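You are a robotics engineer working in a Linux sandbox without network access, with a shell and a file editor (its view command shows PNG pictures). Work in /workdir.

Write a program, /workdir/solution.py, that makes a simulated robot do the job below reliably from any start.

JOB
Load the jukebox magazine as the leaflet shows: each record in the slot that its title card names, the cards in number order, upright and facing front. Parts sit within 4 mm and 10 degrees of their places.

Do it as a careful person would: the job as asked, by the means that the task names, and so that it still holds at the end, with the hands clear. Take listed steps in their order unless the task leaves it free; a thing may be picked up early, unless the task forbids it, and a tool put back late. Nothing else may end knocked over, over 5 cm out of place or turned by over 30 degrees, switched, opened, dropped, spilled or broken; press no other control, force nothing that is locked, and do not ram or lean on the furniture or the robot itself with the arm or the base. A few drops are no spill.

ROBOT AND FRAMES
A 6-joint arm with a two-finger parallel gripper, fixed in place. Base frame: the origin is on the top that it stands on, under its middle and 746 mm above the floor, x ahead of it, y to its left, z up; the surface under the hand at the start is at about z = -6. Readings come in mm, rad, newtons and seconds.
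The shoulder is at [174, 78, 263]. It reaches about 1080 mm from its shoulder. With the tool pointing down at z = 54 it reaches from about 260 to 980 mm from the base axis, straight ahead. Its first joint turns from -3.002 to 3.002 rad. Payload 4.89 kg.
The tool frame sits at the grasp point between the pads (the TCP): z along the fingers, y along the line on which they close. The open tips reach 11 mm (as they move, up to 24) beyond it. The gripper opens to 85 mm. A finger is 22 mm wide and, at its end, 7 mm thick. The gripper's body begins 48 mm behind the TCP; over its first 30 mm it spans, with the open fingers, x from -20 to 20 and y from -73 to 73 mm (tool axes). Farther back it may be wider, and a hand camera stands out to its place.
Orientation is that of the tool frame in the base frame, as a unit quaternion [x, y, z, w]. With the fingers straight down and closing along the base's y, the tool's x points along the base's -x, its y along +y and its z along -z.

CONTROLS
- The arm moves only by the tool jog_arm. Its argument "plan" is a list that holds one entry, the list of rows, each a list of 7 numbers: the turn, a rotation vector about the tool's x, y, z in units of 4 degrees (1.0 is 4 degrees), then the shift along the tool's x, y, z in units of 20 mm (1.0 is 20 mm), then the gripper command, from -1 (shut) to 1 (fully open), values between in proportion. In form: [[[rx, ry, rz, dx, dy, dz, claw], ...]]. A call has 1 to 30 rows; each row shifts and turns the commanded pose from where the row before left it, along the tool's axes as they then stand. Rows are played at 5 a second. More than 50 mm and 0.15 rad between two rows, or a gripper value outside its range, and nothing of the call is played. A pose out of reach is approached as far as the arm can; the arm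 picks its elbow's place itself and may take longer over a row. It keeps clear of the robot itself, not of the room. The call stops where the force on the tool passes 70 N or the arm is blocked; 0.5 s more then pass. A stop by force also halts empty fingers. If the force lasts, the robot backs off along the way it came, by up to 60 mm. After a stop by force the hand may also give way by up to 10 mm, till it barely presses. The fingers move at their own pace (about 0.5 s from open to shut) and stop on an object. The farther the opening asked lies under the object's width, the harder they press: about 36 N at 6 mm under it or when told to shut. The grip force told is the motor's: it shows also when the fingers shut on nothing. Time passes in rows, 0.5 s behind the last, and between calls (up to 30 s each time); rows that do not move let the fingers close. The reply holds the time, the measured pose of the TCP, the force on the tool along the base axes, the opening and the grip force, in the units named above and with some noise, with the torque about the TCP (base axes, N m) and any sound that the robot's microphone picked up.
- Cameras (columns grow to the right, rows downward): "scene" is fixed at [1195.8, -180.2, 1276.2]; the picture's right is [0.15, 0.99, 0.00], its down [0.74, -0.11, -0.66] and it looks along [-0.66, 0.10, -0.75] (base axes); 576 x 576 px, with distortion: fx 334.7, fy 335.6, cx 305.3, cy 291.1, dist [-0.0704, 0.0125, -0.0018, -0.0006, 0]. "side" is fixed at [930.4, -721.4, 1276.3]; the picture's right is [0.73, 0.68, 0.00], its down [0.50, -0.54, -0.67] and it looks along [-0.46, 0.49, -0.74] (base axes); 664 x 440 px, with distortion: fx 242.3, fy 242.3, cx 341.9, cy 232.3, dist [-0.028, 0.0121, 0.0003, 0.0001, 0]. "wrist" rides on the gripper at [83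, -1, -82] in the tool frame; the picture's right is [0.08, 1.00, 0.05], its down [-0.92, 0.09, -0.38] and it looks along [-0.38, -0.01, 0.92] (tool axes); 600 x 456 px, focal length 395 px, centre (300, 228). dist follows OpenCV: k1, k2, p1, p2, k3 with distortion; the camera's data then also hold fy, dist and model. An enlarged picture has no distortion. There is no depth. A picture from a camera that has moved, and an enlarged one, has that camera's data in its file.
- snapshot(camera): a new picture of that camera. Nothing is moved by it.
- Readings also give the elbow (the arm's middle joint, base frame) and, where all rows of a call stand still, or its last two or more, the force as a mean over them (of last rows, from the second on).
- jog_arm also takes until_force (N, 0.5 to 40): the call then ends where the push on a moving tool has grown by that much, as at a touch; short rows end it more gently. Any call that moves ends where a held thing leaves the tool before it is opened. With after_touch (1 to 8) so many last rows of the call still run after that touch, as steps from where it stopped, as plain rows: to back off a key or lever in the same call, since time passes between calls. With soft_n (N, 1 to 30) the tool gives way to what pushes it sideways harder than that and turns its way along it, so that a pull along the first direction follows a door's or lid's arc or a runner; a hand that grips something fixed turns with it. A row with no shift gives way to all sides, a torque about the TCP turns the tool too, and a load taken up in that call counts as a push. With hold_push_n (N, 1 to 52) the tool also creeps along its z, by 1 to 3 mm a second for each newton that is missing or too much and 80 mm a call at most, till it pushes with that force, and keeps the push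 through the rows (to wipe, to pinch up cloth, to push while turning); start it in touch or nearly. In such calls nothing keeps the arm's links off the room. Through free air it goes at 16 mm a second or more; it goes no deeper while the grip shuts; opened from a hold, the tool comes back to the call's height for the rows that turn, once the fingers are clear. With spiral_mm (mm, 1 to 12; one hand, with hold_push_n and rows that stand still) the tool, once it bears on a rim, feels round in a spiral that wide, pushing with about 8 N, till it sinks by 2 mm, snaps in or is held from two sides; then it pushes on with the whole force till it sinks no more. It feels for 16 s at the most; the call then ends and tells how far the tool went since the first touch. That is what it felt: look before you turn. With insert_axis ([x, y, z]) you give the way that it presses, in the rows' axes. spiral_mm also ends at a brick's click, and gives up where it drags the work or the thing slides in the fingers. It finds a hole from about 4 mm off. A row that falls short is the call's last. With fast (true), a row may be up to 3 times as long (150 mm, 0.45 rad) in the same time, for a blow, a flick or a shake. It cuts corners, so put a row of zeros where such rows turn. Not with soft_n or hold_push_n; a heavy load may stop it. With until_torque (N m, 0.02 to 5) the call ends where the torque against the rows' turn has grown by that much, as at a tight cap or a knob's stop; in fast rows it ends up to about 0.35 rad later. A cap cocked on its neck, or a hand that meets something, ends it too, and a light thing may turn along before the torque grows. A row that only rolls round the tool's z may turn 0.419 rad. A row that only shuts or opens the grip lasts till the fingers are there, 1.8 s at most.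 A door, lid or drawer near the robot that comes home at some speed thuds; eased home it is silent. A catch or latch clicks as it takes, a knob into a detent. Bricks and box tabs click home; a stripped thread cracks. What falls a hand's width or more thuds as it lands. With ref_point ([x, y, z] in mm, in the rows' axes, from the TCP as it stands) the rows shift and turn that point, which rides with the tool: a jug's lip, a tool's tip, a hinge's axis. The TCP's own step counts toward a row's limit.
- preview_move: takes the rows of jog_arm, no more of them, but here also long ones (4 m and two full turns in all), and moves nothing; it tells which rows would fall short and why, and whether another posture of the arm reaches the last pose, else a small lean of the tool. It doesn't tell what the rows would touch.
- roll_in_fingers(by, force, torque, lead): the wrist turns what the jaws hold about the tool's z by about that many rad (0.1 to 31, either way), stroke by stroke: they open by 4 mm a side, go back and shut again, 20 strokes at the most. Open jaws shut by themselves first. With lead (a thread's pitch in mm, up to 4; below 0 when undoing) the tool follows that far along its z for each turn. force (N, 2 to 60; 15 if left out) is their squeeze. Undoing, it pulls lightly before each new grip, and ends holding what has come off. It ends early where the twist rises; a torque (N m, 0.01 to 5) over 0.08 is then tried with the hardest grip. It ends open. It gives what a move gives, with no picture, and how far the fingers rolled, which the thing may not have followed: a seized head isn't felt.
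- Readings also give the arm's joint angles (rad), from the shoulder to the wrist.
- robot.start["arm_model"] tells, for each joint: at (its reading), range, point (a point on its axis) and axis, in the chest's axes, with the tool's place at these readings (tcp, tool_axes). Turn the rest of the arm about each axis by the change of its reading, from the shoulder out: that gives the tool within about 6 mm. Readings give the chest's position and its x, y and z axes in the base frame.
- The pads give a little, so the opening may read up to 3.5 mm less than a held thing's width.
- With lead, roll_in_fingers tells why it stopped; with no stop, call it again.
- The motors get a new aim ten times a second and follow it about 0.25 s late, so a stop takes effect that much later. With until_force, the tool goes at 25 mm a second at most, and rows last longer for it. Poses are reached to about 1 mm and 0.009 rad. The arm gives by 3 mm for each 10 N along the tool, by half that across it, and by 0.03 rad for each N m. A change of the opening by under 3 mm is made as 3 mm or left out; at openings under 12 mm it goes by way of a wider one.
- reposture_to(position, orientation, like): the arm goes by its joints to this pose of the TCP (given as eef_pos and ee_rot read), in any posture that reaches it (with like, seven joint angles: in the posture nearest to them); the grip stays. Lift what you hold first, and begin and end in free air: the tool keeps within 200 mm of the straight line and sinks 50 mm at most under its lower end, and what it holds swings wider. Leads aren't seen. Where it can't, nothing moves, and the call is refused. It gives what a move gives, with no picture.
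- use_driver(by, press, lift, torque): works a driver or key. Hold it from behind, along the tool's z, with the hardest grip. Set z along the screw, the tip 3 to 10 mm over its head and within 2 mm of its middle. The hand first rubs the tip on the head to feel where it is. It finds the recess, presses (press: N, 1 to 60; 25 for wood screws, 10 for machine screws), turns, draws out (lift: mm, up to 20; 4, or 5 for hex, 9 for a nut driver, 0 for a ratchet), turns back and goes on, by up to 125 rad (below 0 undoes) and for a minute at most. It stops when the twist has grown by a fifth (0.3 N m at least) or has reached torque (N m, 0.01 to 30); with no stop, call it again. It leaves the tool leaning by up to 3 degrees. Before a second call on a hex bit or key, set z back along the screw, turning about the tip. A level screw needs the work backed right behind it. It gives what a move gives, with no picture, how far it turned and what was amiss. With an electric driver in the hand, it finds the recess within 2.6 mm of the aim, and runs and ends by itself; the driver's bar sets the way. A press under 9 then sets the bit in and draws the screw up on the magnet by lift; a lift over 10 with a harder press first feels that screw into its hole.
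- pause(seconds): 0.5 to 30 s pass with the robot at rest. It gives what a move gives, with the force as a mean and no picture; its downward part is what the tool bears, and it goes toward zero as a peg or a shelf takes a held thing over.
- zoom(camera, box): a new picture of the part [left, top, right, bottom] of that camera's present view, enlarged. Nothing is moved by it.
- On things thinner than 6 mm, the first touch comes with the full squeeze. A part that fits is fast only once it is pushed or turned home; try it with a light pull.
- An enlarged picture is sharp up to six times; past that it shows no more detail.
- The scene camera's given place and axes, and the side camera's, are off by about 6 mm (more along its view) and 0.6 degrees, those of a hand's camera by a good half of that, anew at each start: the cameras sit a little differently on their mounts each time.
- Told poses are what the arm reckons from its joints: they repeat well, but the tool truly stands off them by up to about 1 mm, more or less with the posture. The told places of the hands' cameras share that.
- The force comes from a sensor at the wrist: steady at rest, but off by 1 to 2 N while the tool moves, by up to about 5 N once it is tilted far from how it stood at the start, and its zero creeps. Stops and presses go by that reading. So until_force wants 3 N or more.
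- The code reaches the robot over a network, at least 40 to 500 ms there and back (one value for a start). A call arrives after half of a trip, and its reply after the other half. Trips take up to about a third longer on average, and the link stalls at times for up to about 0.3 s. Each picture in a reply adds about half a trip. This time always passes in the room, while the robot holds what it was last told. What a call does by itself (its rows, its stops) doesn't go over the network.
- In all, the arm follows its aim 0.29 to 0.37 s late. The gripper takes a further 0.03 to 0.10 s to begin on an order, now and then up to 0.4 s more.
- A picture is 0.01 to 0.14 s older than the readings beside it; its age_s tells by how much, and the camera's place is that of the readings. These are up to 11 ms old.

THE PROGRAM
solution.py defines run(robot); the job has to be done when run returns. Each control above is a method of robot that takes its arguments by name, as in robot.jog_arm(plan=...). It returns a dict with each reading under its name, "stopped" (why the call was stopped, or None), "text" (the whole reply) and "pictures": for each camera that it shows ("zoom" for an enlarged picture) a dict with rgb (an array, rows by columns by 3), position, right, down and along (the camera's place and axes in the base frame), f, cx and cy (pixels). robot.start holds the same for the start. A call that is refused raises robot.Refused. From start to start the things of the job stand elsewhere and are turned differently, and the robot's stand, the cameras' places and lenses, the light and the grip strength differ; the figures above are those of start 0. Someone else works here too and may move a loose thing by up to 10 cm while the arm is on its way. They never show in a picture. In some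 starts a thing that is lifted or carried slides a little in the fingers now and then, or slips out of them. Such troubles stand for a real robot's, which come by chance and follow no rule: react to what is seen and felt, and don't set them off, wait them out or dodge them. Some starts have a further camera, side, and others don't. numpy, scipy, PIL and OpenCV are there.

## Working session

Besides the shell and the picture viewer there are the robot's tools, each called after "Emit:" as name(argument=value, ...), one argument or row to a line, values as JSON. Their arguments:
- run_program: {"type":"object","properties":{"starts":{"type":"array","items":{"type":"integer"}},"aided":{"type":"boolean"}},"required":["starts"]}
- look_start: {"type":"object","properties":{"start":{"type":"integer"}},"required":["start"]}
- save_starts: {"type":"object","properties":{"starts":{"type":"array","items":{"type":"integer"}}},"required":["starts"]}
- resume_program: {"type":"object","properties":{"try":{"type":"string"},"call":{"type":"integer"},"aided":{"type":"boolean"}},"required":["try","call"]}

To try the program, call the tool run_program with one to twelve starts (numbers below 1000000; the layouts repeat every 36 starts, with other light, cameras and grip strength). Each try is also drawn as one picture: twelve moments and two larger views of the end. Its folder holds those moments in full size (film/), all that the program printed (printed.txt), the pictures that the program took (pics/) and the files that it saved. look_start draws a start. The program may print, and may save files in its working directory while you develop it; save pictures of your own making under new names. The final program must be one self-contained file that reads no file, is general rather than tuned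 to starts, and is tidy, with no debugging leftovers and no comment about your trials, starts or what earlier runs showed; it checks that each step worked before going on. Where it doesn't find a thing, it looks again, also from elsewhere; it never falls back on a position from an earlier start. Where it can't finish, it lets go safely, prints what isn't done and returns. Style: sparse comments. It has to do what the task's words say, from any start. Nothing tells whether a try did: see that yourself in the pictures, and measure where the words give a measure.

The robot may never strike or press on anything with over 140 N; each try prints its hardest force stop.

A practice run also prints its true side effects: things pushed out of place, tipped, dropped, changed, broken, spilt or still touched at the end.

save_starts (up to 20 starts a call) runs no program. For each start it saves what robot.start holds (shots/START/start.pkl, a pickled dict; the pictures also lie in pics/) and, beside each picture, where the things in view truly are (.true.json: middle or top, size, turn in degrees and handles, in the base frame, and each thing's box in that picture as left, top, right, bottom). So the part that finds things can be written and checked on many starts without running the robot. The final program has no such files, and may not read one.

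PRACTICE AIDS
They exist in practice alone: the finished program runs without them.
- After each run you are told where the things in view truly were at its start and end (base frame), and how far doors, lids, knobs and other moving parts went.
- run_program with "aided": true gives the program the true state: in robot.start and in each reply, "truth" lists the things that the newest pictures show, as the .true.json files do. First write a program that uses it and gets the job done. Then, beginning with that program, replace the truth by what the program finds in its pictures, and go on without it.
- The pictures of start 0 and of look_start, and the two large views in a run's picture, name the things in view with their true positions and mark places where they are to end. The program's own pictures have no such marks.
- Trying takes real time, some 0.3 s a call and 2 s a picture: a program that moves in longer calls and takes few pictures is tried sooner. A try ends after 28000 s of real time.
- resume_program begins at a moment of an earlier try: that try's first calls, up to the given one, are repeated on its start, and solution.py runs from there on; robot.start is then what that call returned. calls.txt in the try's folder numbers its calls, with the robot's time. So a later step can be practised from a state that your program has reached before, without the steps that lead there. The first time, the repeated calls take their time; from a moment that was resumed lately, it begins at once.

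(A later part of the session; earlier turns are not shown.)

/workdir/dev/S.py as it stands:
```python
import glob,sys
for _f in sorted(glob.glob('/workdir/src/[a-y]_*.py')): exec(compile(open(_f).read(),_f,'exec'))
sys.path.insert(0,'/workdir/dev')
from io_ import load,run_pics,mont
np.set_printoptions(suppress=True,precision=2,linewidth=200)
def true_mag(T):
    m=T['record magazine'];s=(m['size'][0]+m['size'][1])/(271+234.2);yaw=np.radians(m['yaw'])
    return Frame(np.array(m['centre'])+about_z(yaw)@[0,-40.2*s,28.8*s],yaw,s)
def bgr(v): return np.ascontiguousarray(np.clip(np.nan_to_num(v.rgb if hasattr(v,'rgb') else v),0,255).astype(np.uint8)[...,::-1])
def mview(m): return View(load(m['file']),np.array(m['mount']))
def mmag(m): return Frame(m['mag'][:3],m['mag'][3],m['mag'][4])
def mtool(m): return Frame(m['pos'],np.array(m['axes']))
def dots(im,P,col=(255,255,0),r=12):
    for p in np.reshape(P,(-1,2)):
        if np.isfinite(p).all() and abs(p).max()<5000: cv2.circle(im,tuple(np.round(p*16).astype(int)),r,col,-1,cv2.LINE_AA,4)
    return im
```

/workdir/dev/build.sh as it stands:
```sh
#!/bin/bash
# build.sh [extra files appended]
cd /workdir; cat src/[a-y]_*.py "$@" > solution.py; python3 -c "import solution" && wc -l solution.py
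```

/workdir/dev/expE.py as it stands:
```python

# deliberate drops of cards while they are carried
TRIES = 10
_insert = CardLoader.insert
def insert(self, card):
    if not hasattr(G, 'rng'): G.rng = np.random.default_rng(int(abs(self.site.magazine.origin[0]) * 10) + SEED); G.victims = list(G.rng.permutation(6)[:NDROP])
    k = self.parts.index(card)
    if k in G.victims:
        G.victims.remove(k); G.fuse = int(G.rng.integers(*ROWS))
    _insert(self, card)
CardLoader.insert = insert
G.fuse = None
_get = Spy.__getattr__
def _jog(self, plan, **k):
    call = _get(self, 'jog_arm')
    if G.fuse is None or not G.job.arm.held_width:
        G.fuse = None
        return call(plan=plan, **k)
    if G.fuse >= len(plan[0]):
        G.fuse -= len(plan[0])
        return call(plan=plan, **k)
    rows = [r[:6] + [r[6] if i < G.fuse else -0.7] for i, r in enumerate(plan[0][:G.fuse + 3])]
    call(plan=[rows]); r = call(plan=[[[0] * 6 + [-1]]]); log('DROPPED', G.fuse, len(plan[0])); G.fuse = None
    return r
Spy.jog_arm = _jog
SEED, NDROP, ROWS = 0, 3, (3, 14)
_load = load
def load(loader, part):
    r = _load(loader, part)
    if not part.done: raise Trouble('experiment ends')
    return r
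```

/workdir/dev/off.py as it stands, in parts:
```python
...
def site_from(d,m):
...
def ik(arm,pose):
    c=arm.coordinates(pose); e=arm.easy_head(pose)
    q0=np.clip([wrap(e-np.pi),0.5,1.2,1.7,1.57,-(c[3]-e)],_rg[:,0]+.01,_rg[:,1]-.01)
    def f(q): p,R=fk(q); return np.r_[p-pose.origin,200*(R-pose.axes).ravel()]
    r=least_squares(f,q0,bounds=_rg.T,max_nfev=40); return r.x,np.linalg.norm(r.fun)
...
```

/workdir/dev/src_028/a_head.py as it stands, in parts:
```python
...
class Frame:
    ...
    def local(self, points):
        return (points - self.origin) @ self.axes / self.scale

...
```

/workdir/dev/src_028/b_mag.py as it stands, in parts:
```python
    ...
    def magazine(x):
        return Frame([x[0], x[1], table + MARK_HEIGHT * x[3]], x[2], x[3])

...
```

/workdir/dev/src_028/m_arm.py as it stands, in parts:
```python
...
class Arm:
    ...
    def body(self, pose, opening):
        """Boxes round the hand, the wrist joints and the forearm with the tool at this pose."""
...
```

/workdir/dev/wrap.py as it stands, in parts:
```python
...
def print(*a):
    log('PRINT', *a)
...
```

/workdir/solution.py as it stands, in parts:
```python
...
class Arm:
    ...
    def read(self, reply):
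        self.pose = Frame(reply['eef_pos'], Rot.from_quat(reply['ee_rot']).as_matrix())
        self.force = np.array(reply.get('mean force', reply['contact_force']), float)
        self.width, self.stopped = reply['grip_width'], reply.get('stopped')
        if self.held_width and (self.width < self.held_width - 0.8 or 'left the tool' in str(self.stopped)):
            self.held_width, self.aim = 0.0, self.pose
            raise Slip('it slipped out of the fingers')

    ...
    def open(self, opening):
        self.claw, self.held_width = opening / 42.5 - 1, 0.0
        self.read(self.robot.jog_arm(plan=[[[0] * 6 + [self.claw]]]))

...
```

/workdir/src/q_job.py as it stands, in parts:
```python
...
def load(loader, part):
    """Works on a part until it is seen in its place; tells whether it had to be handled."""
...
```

View /tmp/v.png

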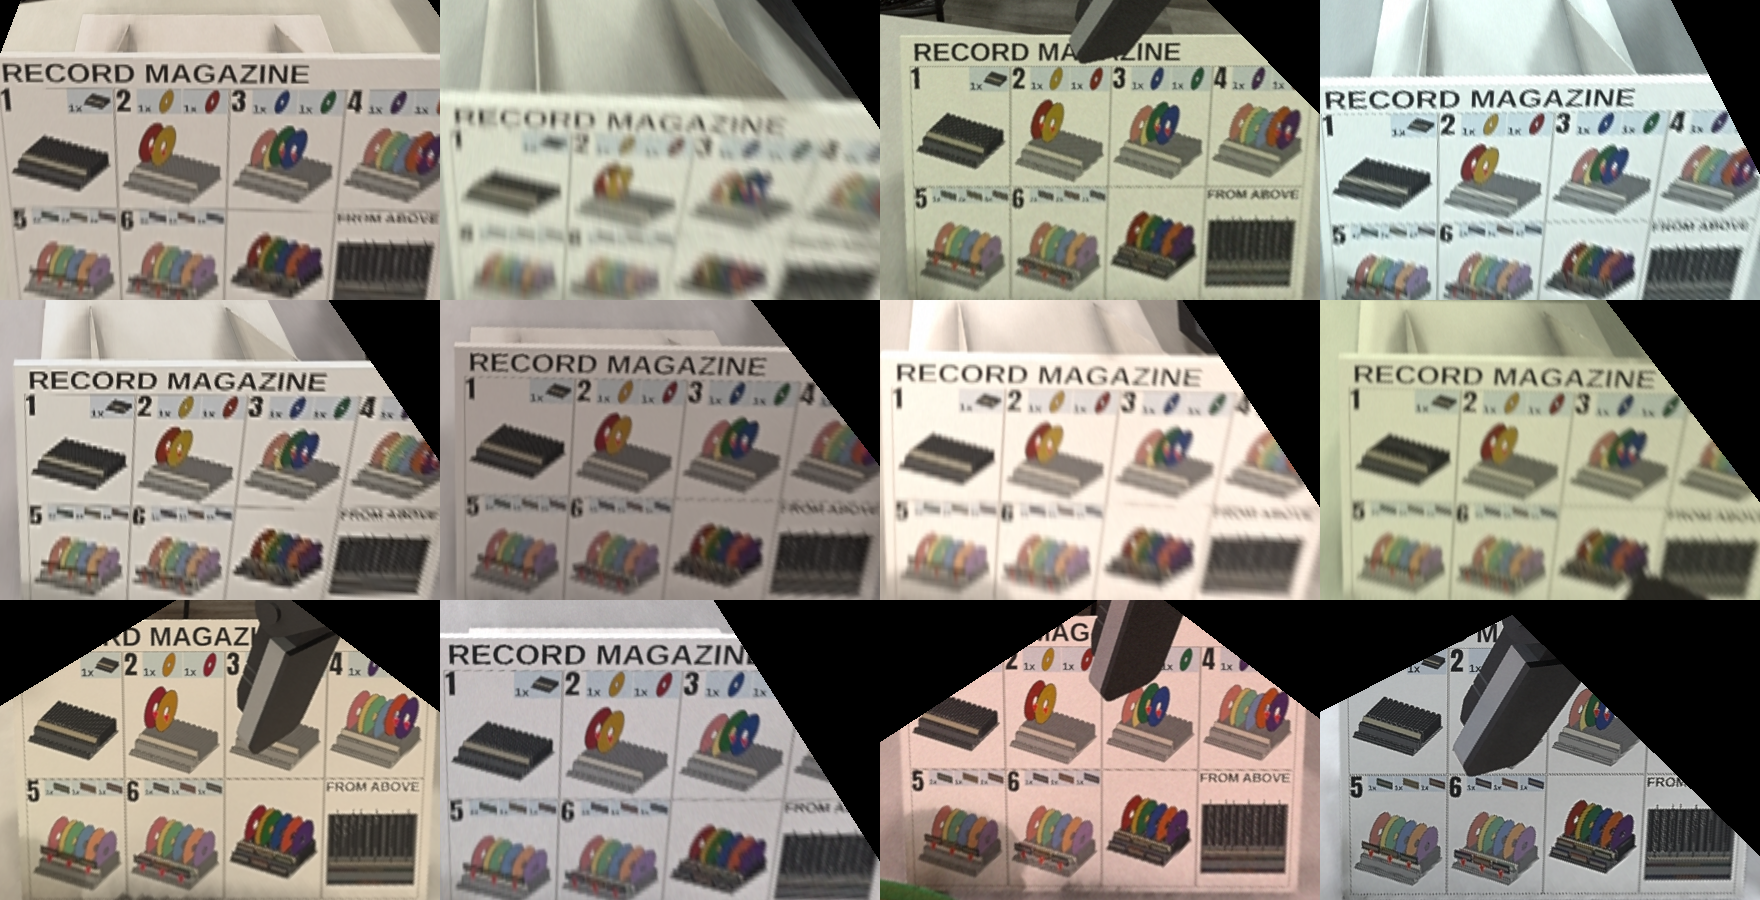

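```bash
cd /workdir && cat src/b_mag.py src/c_rec.py; python3 -m pyflakes solution.py 2>&1 | head; python3 - <<'P'
import ast,re,collections
s=open('/workdir/solution.py').read(); t=ast.parse(s)
names=[n.name for n in ast.walk(t) if isinstance(n,(ast.FunctionDef,ast.ClassDef))]+[x.id for n in t.body if isinstance(n,ast.Assign) for y in n.targets for x in ast.walk(y) if isinstance(x,ast.Name)]+[a.asname or a.name for n in t.body if isinstance(n,(ast.Import,ast.ImportFrom)) for a in n.names]
print('unused',[n for n in set(names) if len(re.findall(r'\b'+n+r'\b',s))<2]); print(max(map(len,s.split('\n'))), sum(len(l)>135 for l in s.split('\n')))
P
```

```text
# The magazine's frame lies amid the ten red marks of its number strip: x from slot 1 to 10, y to the back.
SLOT_PITCH = 24.0
MARKS = grid((np.arange(10) - 4.5) * SLOT_PITCH, 0, 0)
MARK_HEIGHT = 60.0
POCKETS = [(x, y, z) for y, z in ((-26.0, -7.6), (-66.0, -31.5)) for x in (-88, 0, 88)]


def guess_magazine(view):
    """Score and frame of the best place where a dark block lies behind a light strip and grey rails."""
    cell, found = 4.0, []
    light = cv2.GaussianBlur(np.log(view.rgb.max(2) + 20), (0, 0), 1)
    middle = view.on_plane(np.array(view.rgb.shape[1::-1]) / 2, (MARK_HEIGHT - 5) * UP)
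    steps = np.arange(-480, 480, cell)
    cells = grid(steps, steps, 0)
    for yaw in np.radians(np.arange(0, 360, 2)):
        points = Frame(middle, yaw)(cells)
        plan = view.sample(points, light)
        inside = np.isfinite(plan).astype(np.float32)
        plan = np.nan_to_num(plan)

        def means(xs, y, width, depth):
            size = (round(depth / cell) | 1, round(width / cell) | 1)
            share = cv2.blur(inside, size)
            mean = cv2.blur(plan, size) / np.where(share > 0.3, share, np.nan)
            return np.array([np.roll(mean, (-round(x / cell), -round(y / cell)), (0, 1)) for x in xs])

        xs = np.linspace(-104, 104, 5)
        near, far, rails = means(xs, 44, 48, 56), means(xs, 112, 48, 56), means(xs, -36, 48, 32)
        strip, gap = means(xs, -4, 48, 4), means(xs, 12, 48, 8)
        beside, behind = means((-152, 152), 80, 24, 100), means(xs, 192, 48, 24)
        score = sum(np.nan_to_num(np.clip(step / full, -1, 1)).mean(0) for step, full in (
            (strip - gap, 1.2), (strip - rails, 0.4), (rails - near, 0.4), (behind - far, 0.8),
            (beside - near[::4], 1.2), (0.3 - abs(near - far), 0.3)))
        best = np.unravel_index(score.argmax(), score.shape)
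        found.append((score[best] / 6, Frame(points[best], yaw)))
    return max(found, key=lambda entry: entry[0])


def red_spots(view, distance):
    """Middles of the small red spots that touch something light."""
    mm = view.f / distance
    red = np.log((view.rgb[..., 0] + 25) / (view.rgb[..., 1] + 25))
    red = cv2.GaussianBlur(red, (0, 0), 0.5 * mm)
    disc = cv2.getStructuringElement(cv2.MORPH_ELLIPSE, (int(8 * mm) | 1,) * 2)
    red -= cv2.morphologyEx(red, cv2.MORPH_OPEN, disc)
    spots, reach = [], int(4 * mm) + 1
    for v, u in np.argwhere((red == cv2.dilate(red, disc)) & (red > 0.13)):
        patch = red[max(v - reach, 0):v + reach + 1, max(u - reach, 0):u + reach + 1] - 0.5 * red[v, u]
        if patch.shape == (2 * reach + 1,) * 2:
            parts = ndimage.label(patch > 0)[0]
            spot = parts == parts[reach, reach]
            if spot.sum() == spot[1:-1, 1:-1].sum():
                spots.append(np.add(ndimage.center_of_mass(patch * spot)[::-1], (u - reach, v - reach)))
    return np.reshape(spots, (-1, 2))


def match_marks(view, guess, reach, turn, needed):
    """Pixels of the ten marks (NaN where unseen) for a magazine near the guess, or None."""
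    spots = red_spots(view, view.f * view.pixel_size(guess.origin))
    places = guess.local(view.on_plane(spots, guess.origin))[:, :2] @ [1, 1j]
    near = (abs(places.real) < 130 + reach) & (abs(places.imag) < 130 * turn + reach)
    spots, places = spots[near], places[near]
    best, best_score = None, 0
    for place in places:
        for step in np.concatenate([(places - place) / n for n in range(1, 10)]):
            if abs(abs(step) / SLOT_PITCH - 1) > 0.14 or abs(np.angle(step)) > turn:
                continue
            for first in range(11 - needed):
                row = place + step * (np.arange(10) - first)
                gaps = abs(row[:, None] - places)
                hit = gaps.min(1) < 1.6
                shift = abs((row - MARKS[:, 0])[hit].mean())
                score = hit.sum() - 0.1 * gaps.min(1)[hit].mean() - 0.005 * shift
                if hit.sum() >= needed and shift < reach and score > best_score:
                    best, best_score = np.where(hit[:, None], spots[gaps.argmin(1)], np.nan), score
    return best


def calibrate(sightings, guess, table):
    """The magazine's frame, the camera's mount and the misfit (mm), from the marks seen in several views."""

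    def magazine(x):
        return Frame([x[0], x[1], table + MARK_HEIGHT * x[3]], x[2], x[3])

    def misfit(x):
        marks, errors = magazine(x)(MARKS), [x[4:7] / 20, x[7:] / 0.04]
        for view, pixels in sightings:
            view.remount(x[4:])
            errors.append(np.nan_to_num(view.project(marks) - pixels).ravel() * view.pixel_size(guess.origin))
        return np.concatenate(errors)

    x = least_squares(misfit, np.r_[guess.origin[:2], guess.yaw, guess.scale, np.zeros(6)], x_scale='jac').x
    x = least_squares(misfit, x, loss='soft_l1', f_scale=0.3, x_scale='jac').x
    return magazine(x), x[4:], np.sqrt(np.mean(misfit(x) ** 2))


def refit_magazine(view, pixels, old):
    seen = np.isfinite(pixels[:, 0])
    places, xs = old.local(view.on_plane(pixels[seen], old.origin)), MARKS[seen, 0]
    turn = heading((xs - xs.mean()) @ places)
    if abs(turn) * np.ptp(xs) < 1:
        turn *= (np.ptp(xs) / 300) ** 2
    new = Frame(old(places.mean(0)), old.yaw + turn, old.scale)
    return Frame(new(-xs.mean(), 0, 0), new.axes, old.scale)


class Outline:
    """Edge of a flat part in its own frame (x along it, y through it, z up), with outward normals."""

    def __init__(self, points, normals, thickness):
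        self.points, self.normals = points, normals
        self.thickness = np.broadcast_to(thickness, len(points))
        self.tangents = np.cross(normals, [0, 1, 0])

    def part(self, keep):
        return Outline(self.points[keep], self.normals[keep], self.thickness[keep])

    def silhouette(self, frame, view):
        sight = frame.local(view.eye) - self.points
        side = -np.sign(sight[:, 1] * (sight * self.normals).sum(1))
        return self.points + np.outer(side * self.thickness, [0, 0.5, 0])


RECORD_RADIUS = 87.0
RECORD_HEIGHT = 41.0


def record_outline(angles):
    normals = np.column_stack([np.sin(angles), 0 * angles, np.cos(angles)])
    return Outline(RECORD_RADIUS * normals, normals, 2.0)


RECORD_TOP = record_outline(np.linspace(-1.5, 1.5, 61))


def tint(rgb):
    """Colour in which shading counts for little."""
    logs = np.log(rgb + 15)
    return logs - 0.7 * logs.mean(-1, keepdims=True)


def hue(rgb):
    r, g, b = np.moveaxis(rgb, -1, 0)
    return np.arctan2(np.sqrt(3) * (g - b), 2 * r - g - b)


def edge_field(view, blur):
    """Colour edges as vectors of their doubled angle, about 1 long where they are clear."""
    gy, gx = np.gradient(cv2.GaussianBlur(tint(view.rgb), (0, 0), 1), axis=(0, 1))
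    field = np.dstack([(gx * gx - gy * gy).sum(2), (2 * gx * gy).sum(2)])
    return cv2.GaussianBlur(field / ((gx * gx + gy * gy).sum(2, keepdims=True) + 0.003), (0, 0), blur)


def edge_support(view, field, points, tangents):
    pixels = view.project(points)
    du, dv = np.moveaxis(unit(view.project(points + tangents) - pixels), -1, 0)
    a, b = np.moveaxis(np.nan_to_num(view.at(pixels, field)), -1, 0)
    return a * (dv * dv - du * du) - b * 2 * du * dv


def fit_outline(views, outline, frame, slack, reaches=(4, 2.5, 1.5, 1.5), obstacles=np.zeros((0, 4, 3))):
    """Pulls a part's frame onto the colour edges; slack bounds its shift (mm) and turn (rad) per axis.

    Gives the frame and the share of the outline that lies on edges.
    """
    images = [tint(cv2.GaussianBlur(view.rgb, (0, 0), 0.7)) for view in views]

    def moved(x):
        return Frame(frame.origin + frame.axes @ x[:3], frame.axes @ Rot.from_rotvec(x[3:]).as_matrix(), frame.scale)

    def edges(view, image, now, reach):
        points, mm = outline.silhouette(now, view), 1 / view.pixel_size(now.origin)
        pixels = view.project(now(points))
        across = unit(view.project(now(points + outline.tangents)) - pixels)[:, ::-1] * [1, -1]
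        steps = np.arange(-reach * mm - 2, reach * mm + 2, 0.25)
        line = pixels[:, None] + steps[:, None] * across[:, None]
        strength, slope = (np.linalg.norm(np.nan_to_num(p[:, 6:] - p[:, :-6]), axis=2) for p in (view.at(line, image), view.at(line)))
        steps = steps[3:-3]
        near = steps[(strength * np.exp(-0.5 * (steps / steps[0]) ** 2)).argmax(1)]
        weights = slope ** 2 * (abs(steps - near[:, None]) < 2) + 1e-9
        found = pixels + across * ((weights @ steps) / weights.sum(1))[:, None]
        clear = (strength.max(1) > 0.05) & view.sees(now(points + 5 * outline.normals), obstacles)
        return view, points[clear], found[clear], across[clear] / mm

    def gaps(x):
        return np.concatenate([((v.project(moved(x)(p).reshape(-1, 3)) - q) * n).sum(1) for v, p, q, n in seen])

    x = np.zeros(6)
    for reach in reaches:
        seen = [edges(view, image, moved(x), reach) for view, image in zip(views, images)]
        for _ in range(3):
            weights = 1 / np.hypot(1, gaps(x) / (0.25 * reach))
            x = least_squares(lambda x: np.r_[gaps(x) * weights, x / slack], x, x_scale=slack).x
    return moved(x), (abs(gaps(x)) < 0.8).sum() / len(outline.points) / len(views)


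def find_records(views, magazine):
    """Frames of the records that stand side by side, faces to the front, left of the magazine."""
    fields = [edge_field(view, 1.5 / view.pixel_size(magazine(-270, 20, 100))) for view in views]
    arc = record_outline(np.linspace(-1.3, 1.3, 11))
    centres = magazine(grid(np.arange(-380, -170, 3.0), np.arange(-220, 260, 2.5), RECORD_HEIGHT))
    best = 0, []
    for yaw in magazine.yaw + np.radians(np.arange(-39, 40, 3)):
        turned = Frame(np.zeros(3), yaw, magazine.scale)
        points = centres[:, :, None] + turned(arc.points)
        score = sum(edge_support(v, f, points, turned(arc.tangents)).mean(2) for v, f in zip(views, fields))
        total, frames = 0, []
        for _ in range(6):
            centre = centres[np.unravel_index(score.argmax(), score.shape)]
            total += score.max()
            frames.append(Frame(centre, yaw, magazine.scale))
            score[abs(frames[-1].local(centres)[..., 1]) < 30] = 0
        best = max(best, (total, frames), key=lambda entry: entry[0])
    return [fit_outline(views, RECORD_TOP, frame, [5, 5, 2, 0.01, 1e-4, 0.05]) for frame in best[1]]


def record_colour(views, frame):
    view = max(views, key=lambda view: abs(unit(frame.local(view.eye))[1]))
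    return np.nanmedian(view.sample(frame(0.96 * RECORD_TOP.points[15:-15])), axis=0)

python3.13: No module named pyflakes
unused ['__add__', 'run', '__call__']
149 10
```

```bash
cd /workdir && sed -i 's/^SEED, NDROP, ROWS = .*/SEED, NDROP, ROWS = 1, 3, (3, 13)/' dev/expE.py && dev/build.sh dev/wrap.py dev/expE.py
```

```text
1582 solution.py
```

Emit:
run_program(
  starts=[29,30,31,33,35,3],
  aided=true,
)

```text
start 29: the program ran to its end; ended at 1478 s after 678 calls; force stops 0; side effects: none; picture: runs/029_start29/film.png
truly, at the start (base frame, mm): red record middle [766.0, -369.0, 104.0], turned 134.0 degrees; red title card middle [427.0, -17.0, 24.0], turned 134.0 degrees; yellow record middle [880.0, -303.0, 104.0], turned 134.0 degrees; yellow title card middle [433.0, 144.0, 24.0], turned 134.0 degrees; green record middle [690.0, -413.0, 104.0], turned 134.0 degrees; green title card middle [469.0, 24.0, 24.0], turned 134.0 degrees; blue record middle [804.0, -347.0, 104.0], turned 134.0 degrees; blue title card middle [349.0, 62.0, 24.0], turned 134.0 degrees; orange record middle [728.0, -391.0, 104.0], turned 134.0 degrees; orange title card middle [391.0, 103.0, 24.0], turned 134.0 degrees; purple record middle [842.0, -325.0, 104.0], turned 134.0 degrees; purple title card middle [511.0, 65.0, 24.0], turned 134.0 degrees; record magazine middle [600.0, -158.0, 30.0], turned 128.0 degrees; magazine leaflet middle [384.0, -360.0, 126.0], turned 143.0 degrees
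truly, at the end (base frame, mm): red record middle [632.0, -279.0, 104.0], turned 38.0 degrees; red title card middle [712.0, -189.0, 52.0], turned 128.0 degrees; yellow record middle [601.0, -238.0, 104.0], turned 38.0 degrees; yellow title card middle [655.0, -116.0, 52.0], turned 128.0 degrees; green record middle [583.0, -216.0, 104.0], turned 38.0 degrees; green title card middle [599.0, -40.0, 52.0], turned 128.0 degrees; blue record middle [554.0, -178.0, 104.0], turned 38.0 degrees; blue title card middle [746.0, -164.0, 27.0], turned 128.0 degrees; orange record middle [523.0, -138.0, 104.0], turned 38.0 degrees; orange title card middle [689.0, -89.0, 27.0], turned 128.0 degrees; purple record middle [491.0, -97.0, 104.0], turned 38.0 degrees; purple title card middle [633.0, -13.0, 27.0], turned 128.0 degrees; record magazine middle [600.0, -158.0, 30.0], turned 128.0 degrees

start 30: the program ran to its end; ended at 262 s after 143 calls; force stops 0; side effects: none; picture: runs/029_start30/film.png
truly, at the start (base frame, mm): red record middle [335.0, -773.0, 99.0], turned 94.0 degrees; red title card middle [309.0, -281.0, 23.0], turned 94.0 degrees; yellow record middle [459.0, -796.0, 99.0], turned 94.0 degrees; yellow title card middle [414.0, -169.0, 23.0], turned 94.0 degrees; green record middle [252.0, -757.0, 99.0], turned 94.0 degrees; green title card middle [364.0, -278.0, 23.0], turned 94.0 degrees; blue record middle [376.0, -780.0, 99.0], turned 94.0 degrees; blue title card middle [302.0, -176.0, 23.0], turned 94.0 degrees; orange record middle [293.0, -765.0, 99.0], turned 94.0 degrees; orange title card middle [358.0, -172.0, 23.0], turned 94.0 degrees; purple record middle [418.0, -788.0, 99.0], turned 94.0 degrees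; purple title card middle [420.0, -274.0, 23.0], turned 94.0 degrees; record magazine middle [333.0, -502.0, 28.0], turned 94.0 degrees; magazine leaflet middle [6.0, -513.0, 123.0], turned 91.0 degrees
truly, at the end (base frame, mm): red record middle [295.0, -612.0, 99.0], turned 4.0 degrees; red title card middle [309.0, -281.0, 23.0], turned 94.0 degrees; yellow record middle [291.0, -566.0, 99.0], turned 4.0 degrees; yellow title card middle [414.0, -169.0, 23.0], turned 94.0 degrees; green record middle [290.0, -543.0, 99.0], turned 4.0 degrees; green title card middle [364.0, -278.0, 23.0], turned 94.0 degrees; blue record middle [371.0, -696.0, 122.0], turned 94.0 degrees; blue title card middle [302.0, -176.0, 23.0], turned 94.0 degrees; orange record middle [293.0, -765.0, 99.0], turned 94.0 degrees; orange title card middle [358.0, -172.0, 23.0], turned 94.0 degrees; purple record middle [418.0, -788.0, 99.0], turned 94.0 degrees; purple title card middle [420.0, -274.0, 23.0], turned 94.0 degrees; record magazine middle [333.0, -502.0, 28.0], turned 94.0 degrees

start 31: the program ran to its end; ended at 1779 s after 864 calls; force stops 0; side effects: none; picture: runs/029_start31/film.png
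truly, at the start (base frame, mm): red record middle [722.0, -442.0, 105.0], turned 130.0 degrees; red title card middle [413.0, -61.0, 28.0], turned 130.0 degrees; yellow record middle [838.0, -387.0, 105.0], turned 130.0 degrees; yellow title card middle [432.0, 94.0, 28.0], turned 130.0 degrees; green record middle [645.0, -479.0, 105.0], turned 130.0 degrees; green title card middle [457.0, -25.0, 28.0], turned 130.0 degrees; blue record middle [761.0, -424.0, 105.0], turned 130.0 degrees; blue title card middle [344.0, 22.0, 28.0], turned 130.0 degrees; orange record middle [683.0, -461.0, 105.0], turned 130.0 degrees; orange title card middle [388.0, 58.0, 28.0], turned 130.0 degrees; purple record middle [799.0, -405.0, 105.0], turned 130.0 degrees; purple title card middle [500.0, 11.0, 28.0], turned 130.0 degrees
truly, at the end (base frame, mm): red record middle [586.0, -339.0, 105.0], turned 32.0 degrees; red title card middle [673.0, -259.0, 55.0], turned 122.0 degrees; yellow record middle [560.0, -297.0, 105.0], turned 32.0 degrees; yellow title card middle [625.0, -183.0, 55.0], turned 122.0 degrees; green record middle [545.0, -273.0, 105.0], turned 32.0 degrees; green title card middle [577.0, -105.0, 55.0], turned 122.0 degrees; blue record middle [519.0, -232.0, 104.0], turned 32.0 degrees; blue title card middle [707.0, -239.0, 30.0], turned 122.0 degrees; orange record middle [493.0, -190.0, 104.0], turned 32.0 degrees; orange title card middle [661.0, -160.0, 30.0], turned 122.0 degrees; purple record middle [469.0, -150.0, 105.0], turned 32.0 degrees; purple title card middle [611.0, -84.0, 30.0], turned 122.0 degrees; record magazine middle [566.0, -218.0, 33.0], turned 122.0 degrees

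start 33: the program ran to its end; ended at 1461 s after 799 calls; force stops 0; side effects: none; picture: runs/029_start33/film.png
truly, at the start (base frame, mm): red record middle [747.0, -302.0, 99.0], turned 139.0 degrees; red title card middle [377.0, 19.0, 21.0], turned 139.0 degrees; yellow record middle [853.0, -227.0, 99.0], turned 139.0 degrees; yellow title card middle [370.0, 179.0, 21.0], turned 139.0 degrees; green record middle [676.0, -353.0, 99.0], turned 139.0 degrees; green title card middle [415.0, 63.0, 21.0], turned 139.0 degrees; blue record middle [783.0, -277.0, 99.0], turned 139.0 degrees; blue title card middle [294.0, 91.0, 21.0], turned 139.0 degrees; orange record middle [711.0, -328.0, 99.0], turned 139.0 degrees; orange title card middle [332.0, 135.0, 21.0], turned 139.0 degrees; purple record middle [818.0, -252.0, 99.0], turned 139.0 degrees; purple title card middle [453.0, 107.0, 21.0], turned 139.0 degrees; magazine leaflet middle [433.0, -378.0, 126.0], turned 132.0 degrees
truly, at the end (base frame, mm): red record middle [616.0, -212.0, 99.0], turned 50.0 degrees; red title card middle [677.0, -108.0, 48.0], turned 140.0 degrees; yellow record middle [579.0, -180.0, 99.0], turned 50.0 degrees; yellow title card middle [605.0, -50.0, 48.0], turned 140.0 degrees; green record middle [559.0, -164.0, 99.0], turned 50.0 degrees; green title card middle [534.0, 10.0, 48.0], turned 140.0 degrees; blue record middle [520.0, -131.0, 99.0], turned 50.0 degrees; blue title card middle [704.0, -76.0, 23.0], turned 140.0 degrees; orange record middle [479.0, -96.0, 99.0], turned 50.0 degrees; orange title card middle [633.0, -16.0, 23.0], turned 140.0 degrees; purple record middle [442.0, -65.0, 99.0], turned 50.0 degrees; purple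 title card middle [560.0, 43.0, 23.0], turned 140.0 degrees; record magazine middle [560.0, -102.0, 26.0], turned 140.0 degrees

start 35: the program ran to its end; ended at 1464 s after 761 calls; force stops 0; side effects: none; picture: runs/029_start35/film.png
truly, at the start (base frame, mm): red record middle [364.0, -760.0, 97.0], turned 96.0 degrees; red title card middle [320.0, -271.0, 20.0], turned 96.0 degrees; yellow record middle [491.0, -778.0, 97.0], turned 96.0 degrees; yellow title card middle [421.0, -153.0, 20.0], turned 96.0 degrees; green record middle [280.0, -748.0, 97.0], turned 96.0 degrees; green title card middle [376.0, -265.0, 20.0], turned 96.0 degrees; blue record middle [406.0, -766.0, 97.0], turned 96.0 degrees; blue title card middle [309.0, -164.0, 20.0], turned 96.0 degrees; orange record middle [323.0, -754.0, 97.0], turned 96.0 degrees; orange title card middle [365.0, -158.0, 20.0], turned 96.0 degrees; purple record middle [448.0, -772.0, 97.0], turned 96.0 degrees; purple title card middle [432.0, -259.0, 20.0], turned 96.0 degrees
truly, at the end (base frame, mm): red record middle [318.0, -600.0, 97.0], turned 6.0 degrees; red title card middle [430.0, -569.0, 47.0], turned 96.0 degrees; yellow record middle [313.0, -552.0, 97.0], turned 6.0 degrees; yellow title card middle [422.0, -478.0, 47.0], turned 96.0 degrees; green record middle [311.0, -526.0, 97.0], turned 6.0 degrees; green title card middle [412.0, -389.0, 47.0], turned 96.0 degrees; blue record middle [306.0, -478.0, 97.0], turned 6.0 degrees; blue title card middle [471.0, -565.0, 22.0], turned 96.0 degrees; orange record middle [301.0, -431.0, 97.0], turned 6.0 degrees; orange title card middle [461.0, -474.0, 22.0], turned 96.0 degrees; purple record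 middle [295.0, -377.0, 97.0], turned 6.0 degrees; purple title card middle [452.0, -385.0, 22.0], turned 96.0 degrees; record magazine middle [353.0, -485.0, 25.0], turned 96.0 degrees

start 3: the program ran to its end; ended at 1224 s after 716 calls; force stops 0; side effects: none; picture: runs/029_start3/film.png
truly, at the start (base frame, mm): red record middle [278.0, -755.0, 103.0], turned 85.0 degrees; red title card middle [321.0, -268.0, 23.0], turned 85.0 degrees; yellow record middle [404.0, -798.0, 103.0], turned 85.0 degrees; yellow title card middle [448.0, -167.0, 23.0], turned 85.0 degrees; green record middle [194.0, -727.0, 103.0], turned 85.0 degrees; green title card middle [380.0, -273.0, 23.0], turned 85.0 degrees; blue record middle [320.0, -769.0, 103.0], turned 85.0 degrees; blue title card middle [330.0, -157.0, 23.0], turned 85.0 degrees; orange record middle [362.0, -784.0, 103.0], turned -95.0 degrees; orange title card middle [389.0, -162.0, 23.0], turned 85.0 degrees; purple record middle [236.0, -741.0, 103.0], turned -95.0 degrees; purple title card middle [439.0, -278.0, 23.0], turned 85.0 degrees; record magazine middle [327.0, -493.0, 28.0], turned 80.0 degrees
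truly, at the end (base frame, mm): red record middle [257.0, -599.0, 103.0], turned -11.0 degrees; red title card middle [378.0, -599.0, 51.0], turned 80.0 degrees; yellow record middle [267.0, -548.0, 103.0], turned -11.0 degrees; yellow title card middle [397.0, -507.0, 51.0], turned 80.0 degrees; green record middle [272.0, -522.0, 103.0], turned -11.0 degrees; green title card middle [412.0, -414.0, 51.0], turned 80.0 degrees; blue record middle [281.0, -472.0, 103.0], turned -11.0 degrees; blue title card middle [422.0, -608.0, 25.0], turned 80.0 degrees; orange record middle [290.0, -421.0, 103.0], turned 169.0 degrees; orange title card middle [438.0, -514.0, 25.0], turned 80.0 degrees; purple record middle [300.0, -370.0, 103.0], turned 169.0 degrees; purple title card middle [455.0, -421.0, 25.0], turned 80.0 degrees; record magazine middle [327.0, -493.0, 28.0], turned 80.0 degrees
```

```bash
cd /workdir && dev/ls.sh runs/029_*; dev/build.sh
```

```text
== 029_start29 1477.5 s ok max 2.7mm 6deg
   redC: (drop) "slip" @P(-160,-134,1|0,-10,0 e0) LAY @P(0,-191,1|-0,-10,-0 e0) STAND @P(-173,-96,50|-10,2,0 e1) REGRIP
   bluC: (drop) "slip" @P(-57,-283,1|0,-10,0 e0) STAND @P(-174,-96,49|-10,2,-0 e0) !NOTE the forearm leant on something, up to 47 N !NOTE the forearm leant on something, up to 30 N !NOTE the forearm leant on something, up to 24 N REGRIP !NOTE the forearm leant on something, up to 24 N
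   purC: (drop) "slip" @P(-333,-202,1|0,-10,0 e1) STAND @P(-172,-96,49|-10,2,-0 e0) REGRIP
== 029_start3 1223.5 s ok max 2.6mm 6deg
   purR: "slip" @P(-498,97,100|-0,0,10 e3)
   yelC: (drop) "slip" @(53,-311,1|0,10,0 e2) STAND @P(-173,-91,49|10,-2,-0 e1) REGRIP
   oraC: (drop) "slip" @P(52,-60,18|-4,-9,1 e1) LAY @P(-4,-192,1|0,-10,-0 e1) STAND @P(-172,-86,50|-10,0,-0 e1) REGRIP
   purC: (drop) "slip" @P(-51,-54,26|0,-1,10 e2)
== 029_start30 262.1 s NOT DONE ['blue reco', 'orange re', 'purple re', 'red card ', 'yellow ca', 'green car', 'blue card', 'orange ca', 'purple ca'] max 424.3mm 2deg
   bluR: "slip" "it is in neither the rack nor the " "experiment ends"
== 029_start31 1778.5 s ok max 3.2mm 5deg
   redR: "slip" @P(-526,62,101|0,-0,10 e2)
   oraR: "slip" @P(-515,92,100|-0,0,10 e1)
   yelC: (drop) "slip" @P(53,-55,27|-0,0,10 e1)
   greC: (drop) "slip" @P(-78,-24,12|-0,-10,3 e1) SLIDE @P(31,-28,8|-0,-10,-0 e1) SLIDE @P(92,-28,8|0,-10,-0 e1) LAY @P(2,-189,1|-0,-10,-0 e1) STAND @P(-178,-90,49|-10,2,-0 e1) REGRIP "slip" @P(-351,-80,16|4,-9,-0 e1) LAY @P(0,-190,1|-0,-10,-0 e1) STAND @P(-179,-89,48|-10,2,0 e2) REGRIP
   purC: (drop) "slip" @(-83,-192,1|0,10,-0 e1) "it is no longer where it was" @(-83,-192,1|0,10,-0 e1) LAY @(-1,-191,1|-0,10,0 e1) STAND @P(-180,-90,49|-10,-2,0 e0) REGRIP
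== 029_start33 1460.5 s ok max 2.2mm 6deg
   redC: (drop) "slip" @(-112,-290,1|0,10,-0 e1) STAND @P(-156,-84,50|-10,-2,0 e2) REGRIP
   oraC: (drop) "slip" @P(57,27,9|-0,-10,-0 e1) SLIDE @P(84,26,7|0,-10,-0 e1) LAY @P(-4,-189,1|-0,-10,-0 e1) STAND @P(-158,-55,49|-8,-6,-0 e2) LAY @P(-3,-190,1|-0,-10,-0 e1) STAND @P(-156,-84,50|-10,2,-0 e1) REGRIP
   purC: (drop) "slip" @P(-46,-74,14|-2,-9,3 e1) LAY @P(-1,-190,1|-0,-10,-0 e1) STAND @P(-156,-84,49|-10,2,-0 e1) REGRIP "nothing was felt where something s"
== 029_start35 1464.1 s ok max 3.0mm 6deg
   redC: (drop) "slip" @(-223,-115,2|0,10,0 e0) STAND @P(-162,-71,49|10,-2,-0 e1) REGRIP
   greC: (drop) "slip" @P(-128,-163,2|-0,-10,0 e1) STAND @P(-162,-71,50|-10,2,-0 e1) REGRIP
   bluC: (drop) "slip" @P(34,42,18|1,-10,3 e1) LAY "slip" @P(62,25,15|-0,-9,-4 e0) SLIDE @P(94,28,8|0,-10,-0 e1) LAY @P(-4,-190,2|-0,-10,-0 e1) STAND @P(-160,-72,50|-10,2,-0 e1) REGRIP
1439 solution.py
```

```bash
cd /workdir && sed -n '/LOAD blue record/,$p' runs/029_start30/log.txt | grep -v "FINAL\|Not done" | cut -c1-170; grep -B3 -A2 "leant" runs/029_start29/log.txt | cut -c1-190; grep -l "leant" runs/*/log.txt; python3 - <<'P'
import glob
from PIL import Image
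fs=sorted(glob.glob('runs/029_start30/pics/*_zoom.png'))
ims=[Image.open(f).resize((600,456)) for f in fs[-9:-6]]
W=Image.new('RGB',(1800,456))
for k,im in enumerate(ims): W.paste(im,(k*600,0))
W.save('/tmp/v.png')
P
```

```text
 198.9 LOAD blue record
 212.5   took 2.0 2.0 [32.1, 31.4] 2.0 [-0.6 -0.6  0.8] inhand [ 0.3  0.1 80.4] tilt 90
 214.7 WIDTH 0.0 2.0 29.1
 214.7 STOP load/load/insert/lift/move/travel/_jog stopped in row 7: the held thing left the tool; the commanded pose is now the measured one
 214.7 PRINT blue record: it slipped out of the fingers
 232.9   refit load 10 [0.3 0.2] 0.00
 246.7   refit load 10 [-0.3 -0.2] -0.02
 260.4   refit load 10 [0. 0.] 0.02
 260.4 PRINT blue record: it is in neither the rack nor the magazine
 260.4 PRINT The job is not finished: experiment ends
1001.8   refit load 10 [0.1 0.1] -0.01
1001.8 LOCATED blue card printed  H [-173.5  -95.6   49.1] up [-9.8  2.1 -0. ] err [ 0.4  0.5 -0.2] at [100.1 -73.3 -11.5] home[-226.2 -149.4   22.9] tilt 90 yaw 90
1005.7   chose (2, 26) [18.9 64.4 28.7] 20 [-13.3  -0.4  16. ]
1019.4 NOTE the forearm leant on something, up to 47 N
1021.1 NOTE the forearm leant on something, up to 30 N
1023.0 NOTE the forearm leant on something, up to 24 N
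1023.0   took 3.6 3.6 [44.9, 20.9] 3.0 [-0.8 -1.6  3.9] inhand [12.3 -0.5 34.8] tilt 90
1023.0   REGRIP
1028.2 WIDTH 3.1 3.6 20.3
1028.2 NOTE the forearm leant on something, up to 24 N
1033.8 WIDTH 3.1 3.6 21.0
1038.7   held [ 1.8 -2.2] true [ 0.3 -1.5  0.3] 0
runs/018_start1/log.txt
runs/018_start3/log.txt
runs/029_start29/log.txt
```

View /tmp/v.png

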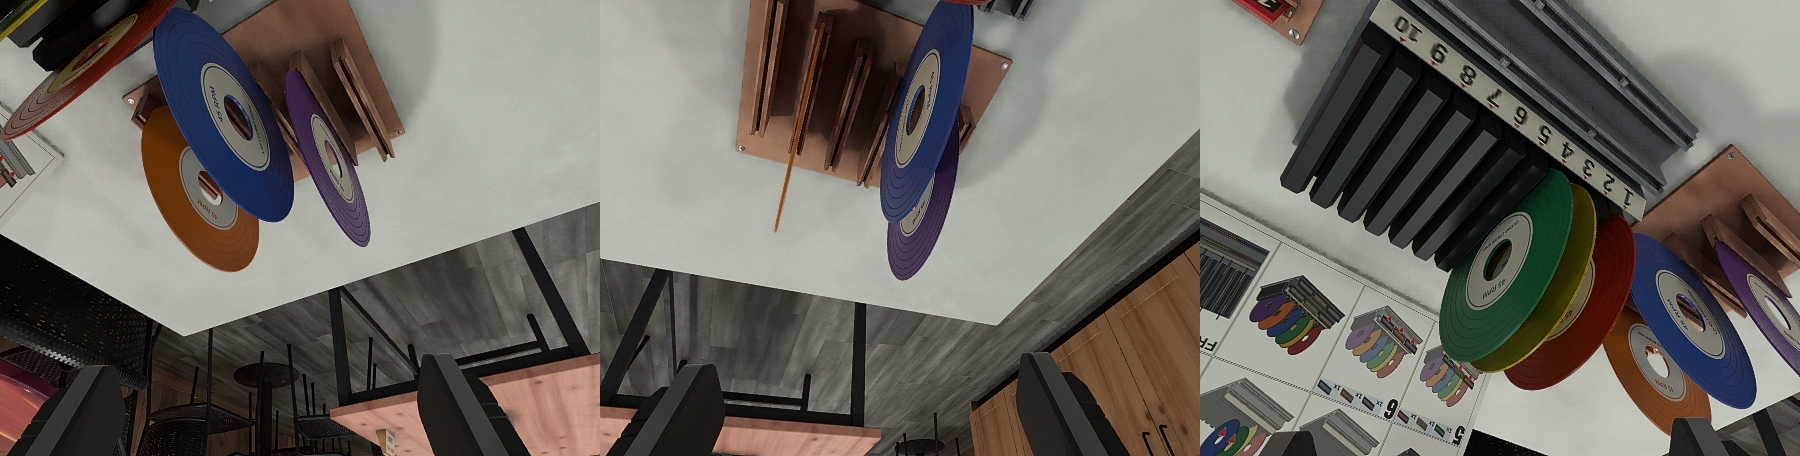

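```bash
cd /workdir && python3 - <<'P'
import glob,re
for f in sorted(glob.glob('runs/*/log.txt')):
    L=open(f).read().split('\n')
    for i,l in enumerate(L):
        if 'PRINT' in l and 'record: it slipped' in l:
            st=[x for x in L[max(0,i-3):i] if 'STOP' in x]; loc=[x for x in L[i:i+8] if 'LOCATED' in x]
            print(f[5:-8],l[13:19],st and re.sub(r'.*load/(\S+) stopped in (row \d+).*',r'\1 \2',st[0]),loc and re.search(r'home\[.*',loc[0])[0])
P
grep -h -B2 "leant" runs/018_start[13]/log.txt | grep -v "^--" | cut -c1-120 | head -12; cat dev/t17.py | head -40
```

```text
020_start27 purple insert/lift/move/travel row 6 home[-0.8  2.6  0.8] tilt 88 yaw 8
023_start8 red re insert/lift/move/travel row 6 home[-1.5  0.6  1.5] tilt 90 yaw 9
023_start8 blue r insert/lift/move/travel row 6 home[-1.8  3.5  0.8] tilt 87 yaw 8
029_start3 purple insert/lift/move/travel/_jog row 6 home[ 0.7 -2.1  0.4] tilt 90 yaw -174
029_start30 blue r insert/lift/move/travel/_jog row 7 []
029_start31 red re insert/lift/move/travel/_jog row 6 home[0.7 3.8 1.5] tilt 87 yaw 8
029_start31 orange insert/lift/move/travel/_jog row 6 home[ 1.1 -3.5  1.9] tilt 92 yaw 8
 664.4   chose (8, 64) [ 24.6 -32.8 -39.8] 15 None
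 673.5   over (array([-0.2,  0. ,  0.2]), [27.0, 61.0])
 676.5 NOTE the forearm leant on something, up to 80 N
3224.8   chose None None None None
3224.8   chose (4, 118) [-20.6  69.1 -16.2] 20 [-13.   -0.3  16. ]
3236.2 NOTE the forearm leant on something, up to 65 N
# offline, all layouts: home grasps, and grasps of a card on end in the last pocket
exec(open('/workdir/dev/t12.py').read().split("if __name")[0])
from collections import Counter
TT=pickle.load(open('/workdir/dev/truths.pkl','rb')); N=Counter()
TT={k:T for k,T in TT.items() if sum('leaflet' not in n for n in T)==13}; print(list(TT))
for k,T in list(TT.items())[::int(sys.argv[1])]:
    j=site_true(T); L=CardLoader(j)
    N['home %d'%min(min(3,L.room(by_faces(c.frame,L.grips(c),(20,))[0],j.obstacles(c))) for c in j.cards)]+=1
    N['free %d'%min(clearance(card_box(j.seat(c)+12*UP,1),j.obstacles(c)) for c in j.cards)]+=1
    if len(sys.argv)>2:
      c=j.cards[3]
      for o in j.cards[:3]: o.frame=j.seat(o)
      for lean in (-0.2,0.2):
        f=Frame(j.magazine(100,-66,-50.5),j.magazine.axes,j.magazine.scale).turned(lean,0,0); f=Frame(f(0,0,40),f.axes,f.scale).turned(0,np.pi/2,0)
        for i,fl in enumerate(flipped(f)):
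            c.frame=fl; j.arm.aim=j.arm.pose=Frame(f.origin+200*UP,tool_axes(j.magazine.yaw)); s=plan(j,c); N['end %d %.1f %s %s'%(i,lean,re.findall(r'\] (\[.*?\])',s)[:1],'regrip' if 'regrip' in s else 'lay' if ' to ' in s else s)]+=1
for k in sorted(N): print(k,N[k])
```

```bash
cd /workdir && cat > dev/t18.py <<'P'
exec(open('/workdir/dev/off.py').read())
np.set_printoptions(suppress=True,precision=2,linewidth=200)
def joints(q):
    out=[]; Ts=Rot.from_rotvec(_ax*(q-_at)[:,None]).as_matrix()
    for n in range(6):
        p=_pt[n].copy()
        for k in range(n-1,-1,-1): p=_pt[k]+Ts[k]@(p-_pt[k])
        out.append(p)
    return np.array(out)
if __name__=='__main__':
  print(_rg.T)
  for d in sys.argv[1:]:
    for n,m in enumerate(json.load(open(d+'/meta.json'))):
        if m['tag'].endswith('grab'):
            j=site_from(d,m); p=mtool(m)
            if p.axes[2,2]<-0.8: continue
            q,e=ik(j.arm,p); J=joints(q); B=j.arm.body(p,20)
            print(d[-7:],n,m['part'][:4],'q',q,'e%.0f'%e,'elbow',J[2].round(),'w1',J[3].round(),j.magazine.local(J[3]).round(),'model',(B[-1,0]-B[-1,1]).round())
P
python3 dev/t18.py runs/029_start29 runs/029_start31 runs/029_start33 runs/029_start35; ls runs/029_start29/film
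```

```text
[[-2.97 -1.66  0.03 -1.15 -2.97 -3.05]
 [ 2.97  1.95  2.86  4.76  2.97  3.05]]
start29 48 red  q [0.19 0.68 2.11 3.12 2.41 0.88] e0 elbow [321.  56. 594.] w1 [452.  81. 226.] [261.  14. 156.] model [452.  81. 226.]
start29 75 blue q [0.26 0.95 2.08 3.64 2.66 0.67] e0 elbow [391.  96. 512.] w1 [434. 107. 122.] [291.  13.  59.] model [433. 107. 122.]
start29 98 purp q [0.26 0.95 2.09 3.65 2.66 0.67] e0 elbow [392.  97. 510.] w1 [431. 108. 121.] [293.  14.  58.] model [431. 108. 121.]
start31 70 gree q [0.06 0.66 2.17 3.18 2.41 0.84] e0 elbow [321.  23. 598.] w1 [441.  31. 225.] [268.  17. 157.] model [441.  31. 224.]
start31 90 gree q [0.05 0.66 2.19 3.24 2.38 0.82] e0 elbow [321.  20. 598.] w1 [434.  25. 222.] [267.  26. 155.] model [434.  25. 222.]
start31 127 purp q [-0.52  0.91  1.16  1.21  1.31 -2.66] e0 elbow [ 355. -160.  524.] w1 [ 655. -331.  337.] [-137.   24.  265.] model [ 655. -330.  337.]
start33 43 red  q [-0.28  0.82  1.35  1.3   1.38 -2.7 ] e0 elbow [361. -79. 553.] w1 [ 671. -168.  331.] [-121.   19.  261.] model [ 671. -168.  331.]
start33 86 oran q [0.14 0.78 1.53 1.54 2.14 2.65] e0 elbow [356.  47. 564.] w1 [642.  86. 299.] [  55. -147.  230.] model [642.  86. 299.]
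start33 96 oran q [0.32 0.66 2.35 3.41 2.39 0.75] e0 elbow [304.  87. 600.] w1 [355. 104. 212.] [273.  14. 148.] model [355. 104. 211.]
start33 116 purp q [0.31 0.65 2.35 3.42 2.39 0.75] e0 elbow [304.  86. 600.] w1 [355. 103. 212.] [272.  16. 148.] model [355. 103. 212.]
start35 57 red  q [-0.61  0.79  2.28  3.62  2.31 -2.59] e0 elbow [ 311. -166.  564.] w1 [ 334. -182.  173.] [294.  28. 114.] model [ 334. -181.  173.]
start35 76 gree q [-0.6   0.7   2.29  3.54  2.31  0.56] e0 elbow [ 290. -149.  588.] w1 [ 339. -183.  200.] [293.  23. 141.] model [ 339. -182.  200.]
start35 105 blue q [-0.6   0.7   2.29  3.52  2.31  0.57] e0 elbow [ 290. -147.  589.] w1 [ 341. -182.  202.] [293.  22. 143.] model [ 340. -181.  202.]
00_0s.png
01_57s.png
02_92s.png
03_159s.png
04_224s.png
05_358s.png
06_507s.png
07_736s.png
08_864s.png
09_1068s.png
10_1253s.png
11_1478s.png
```

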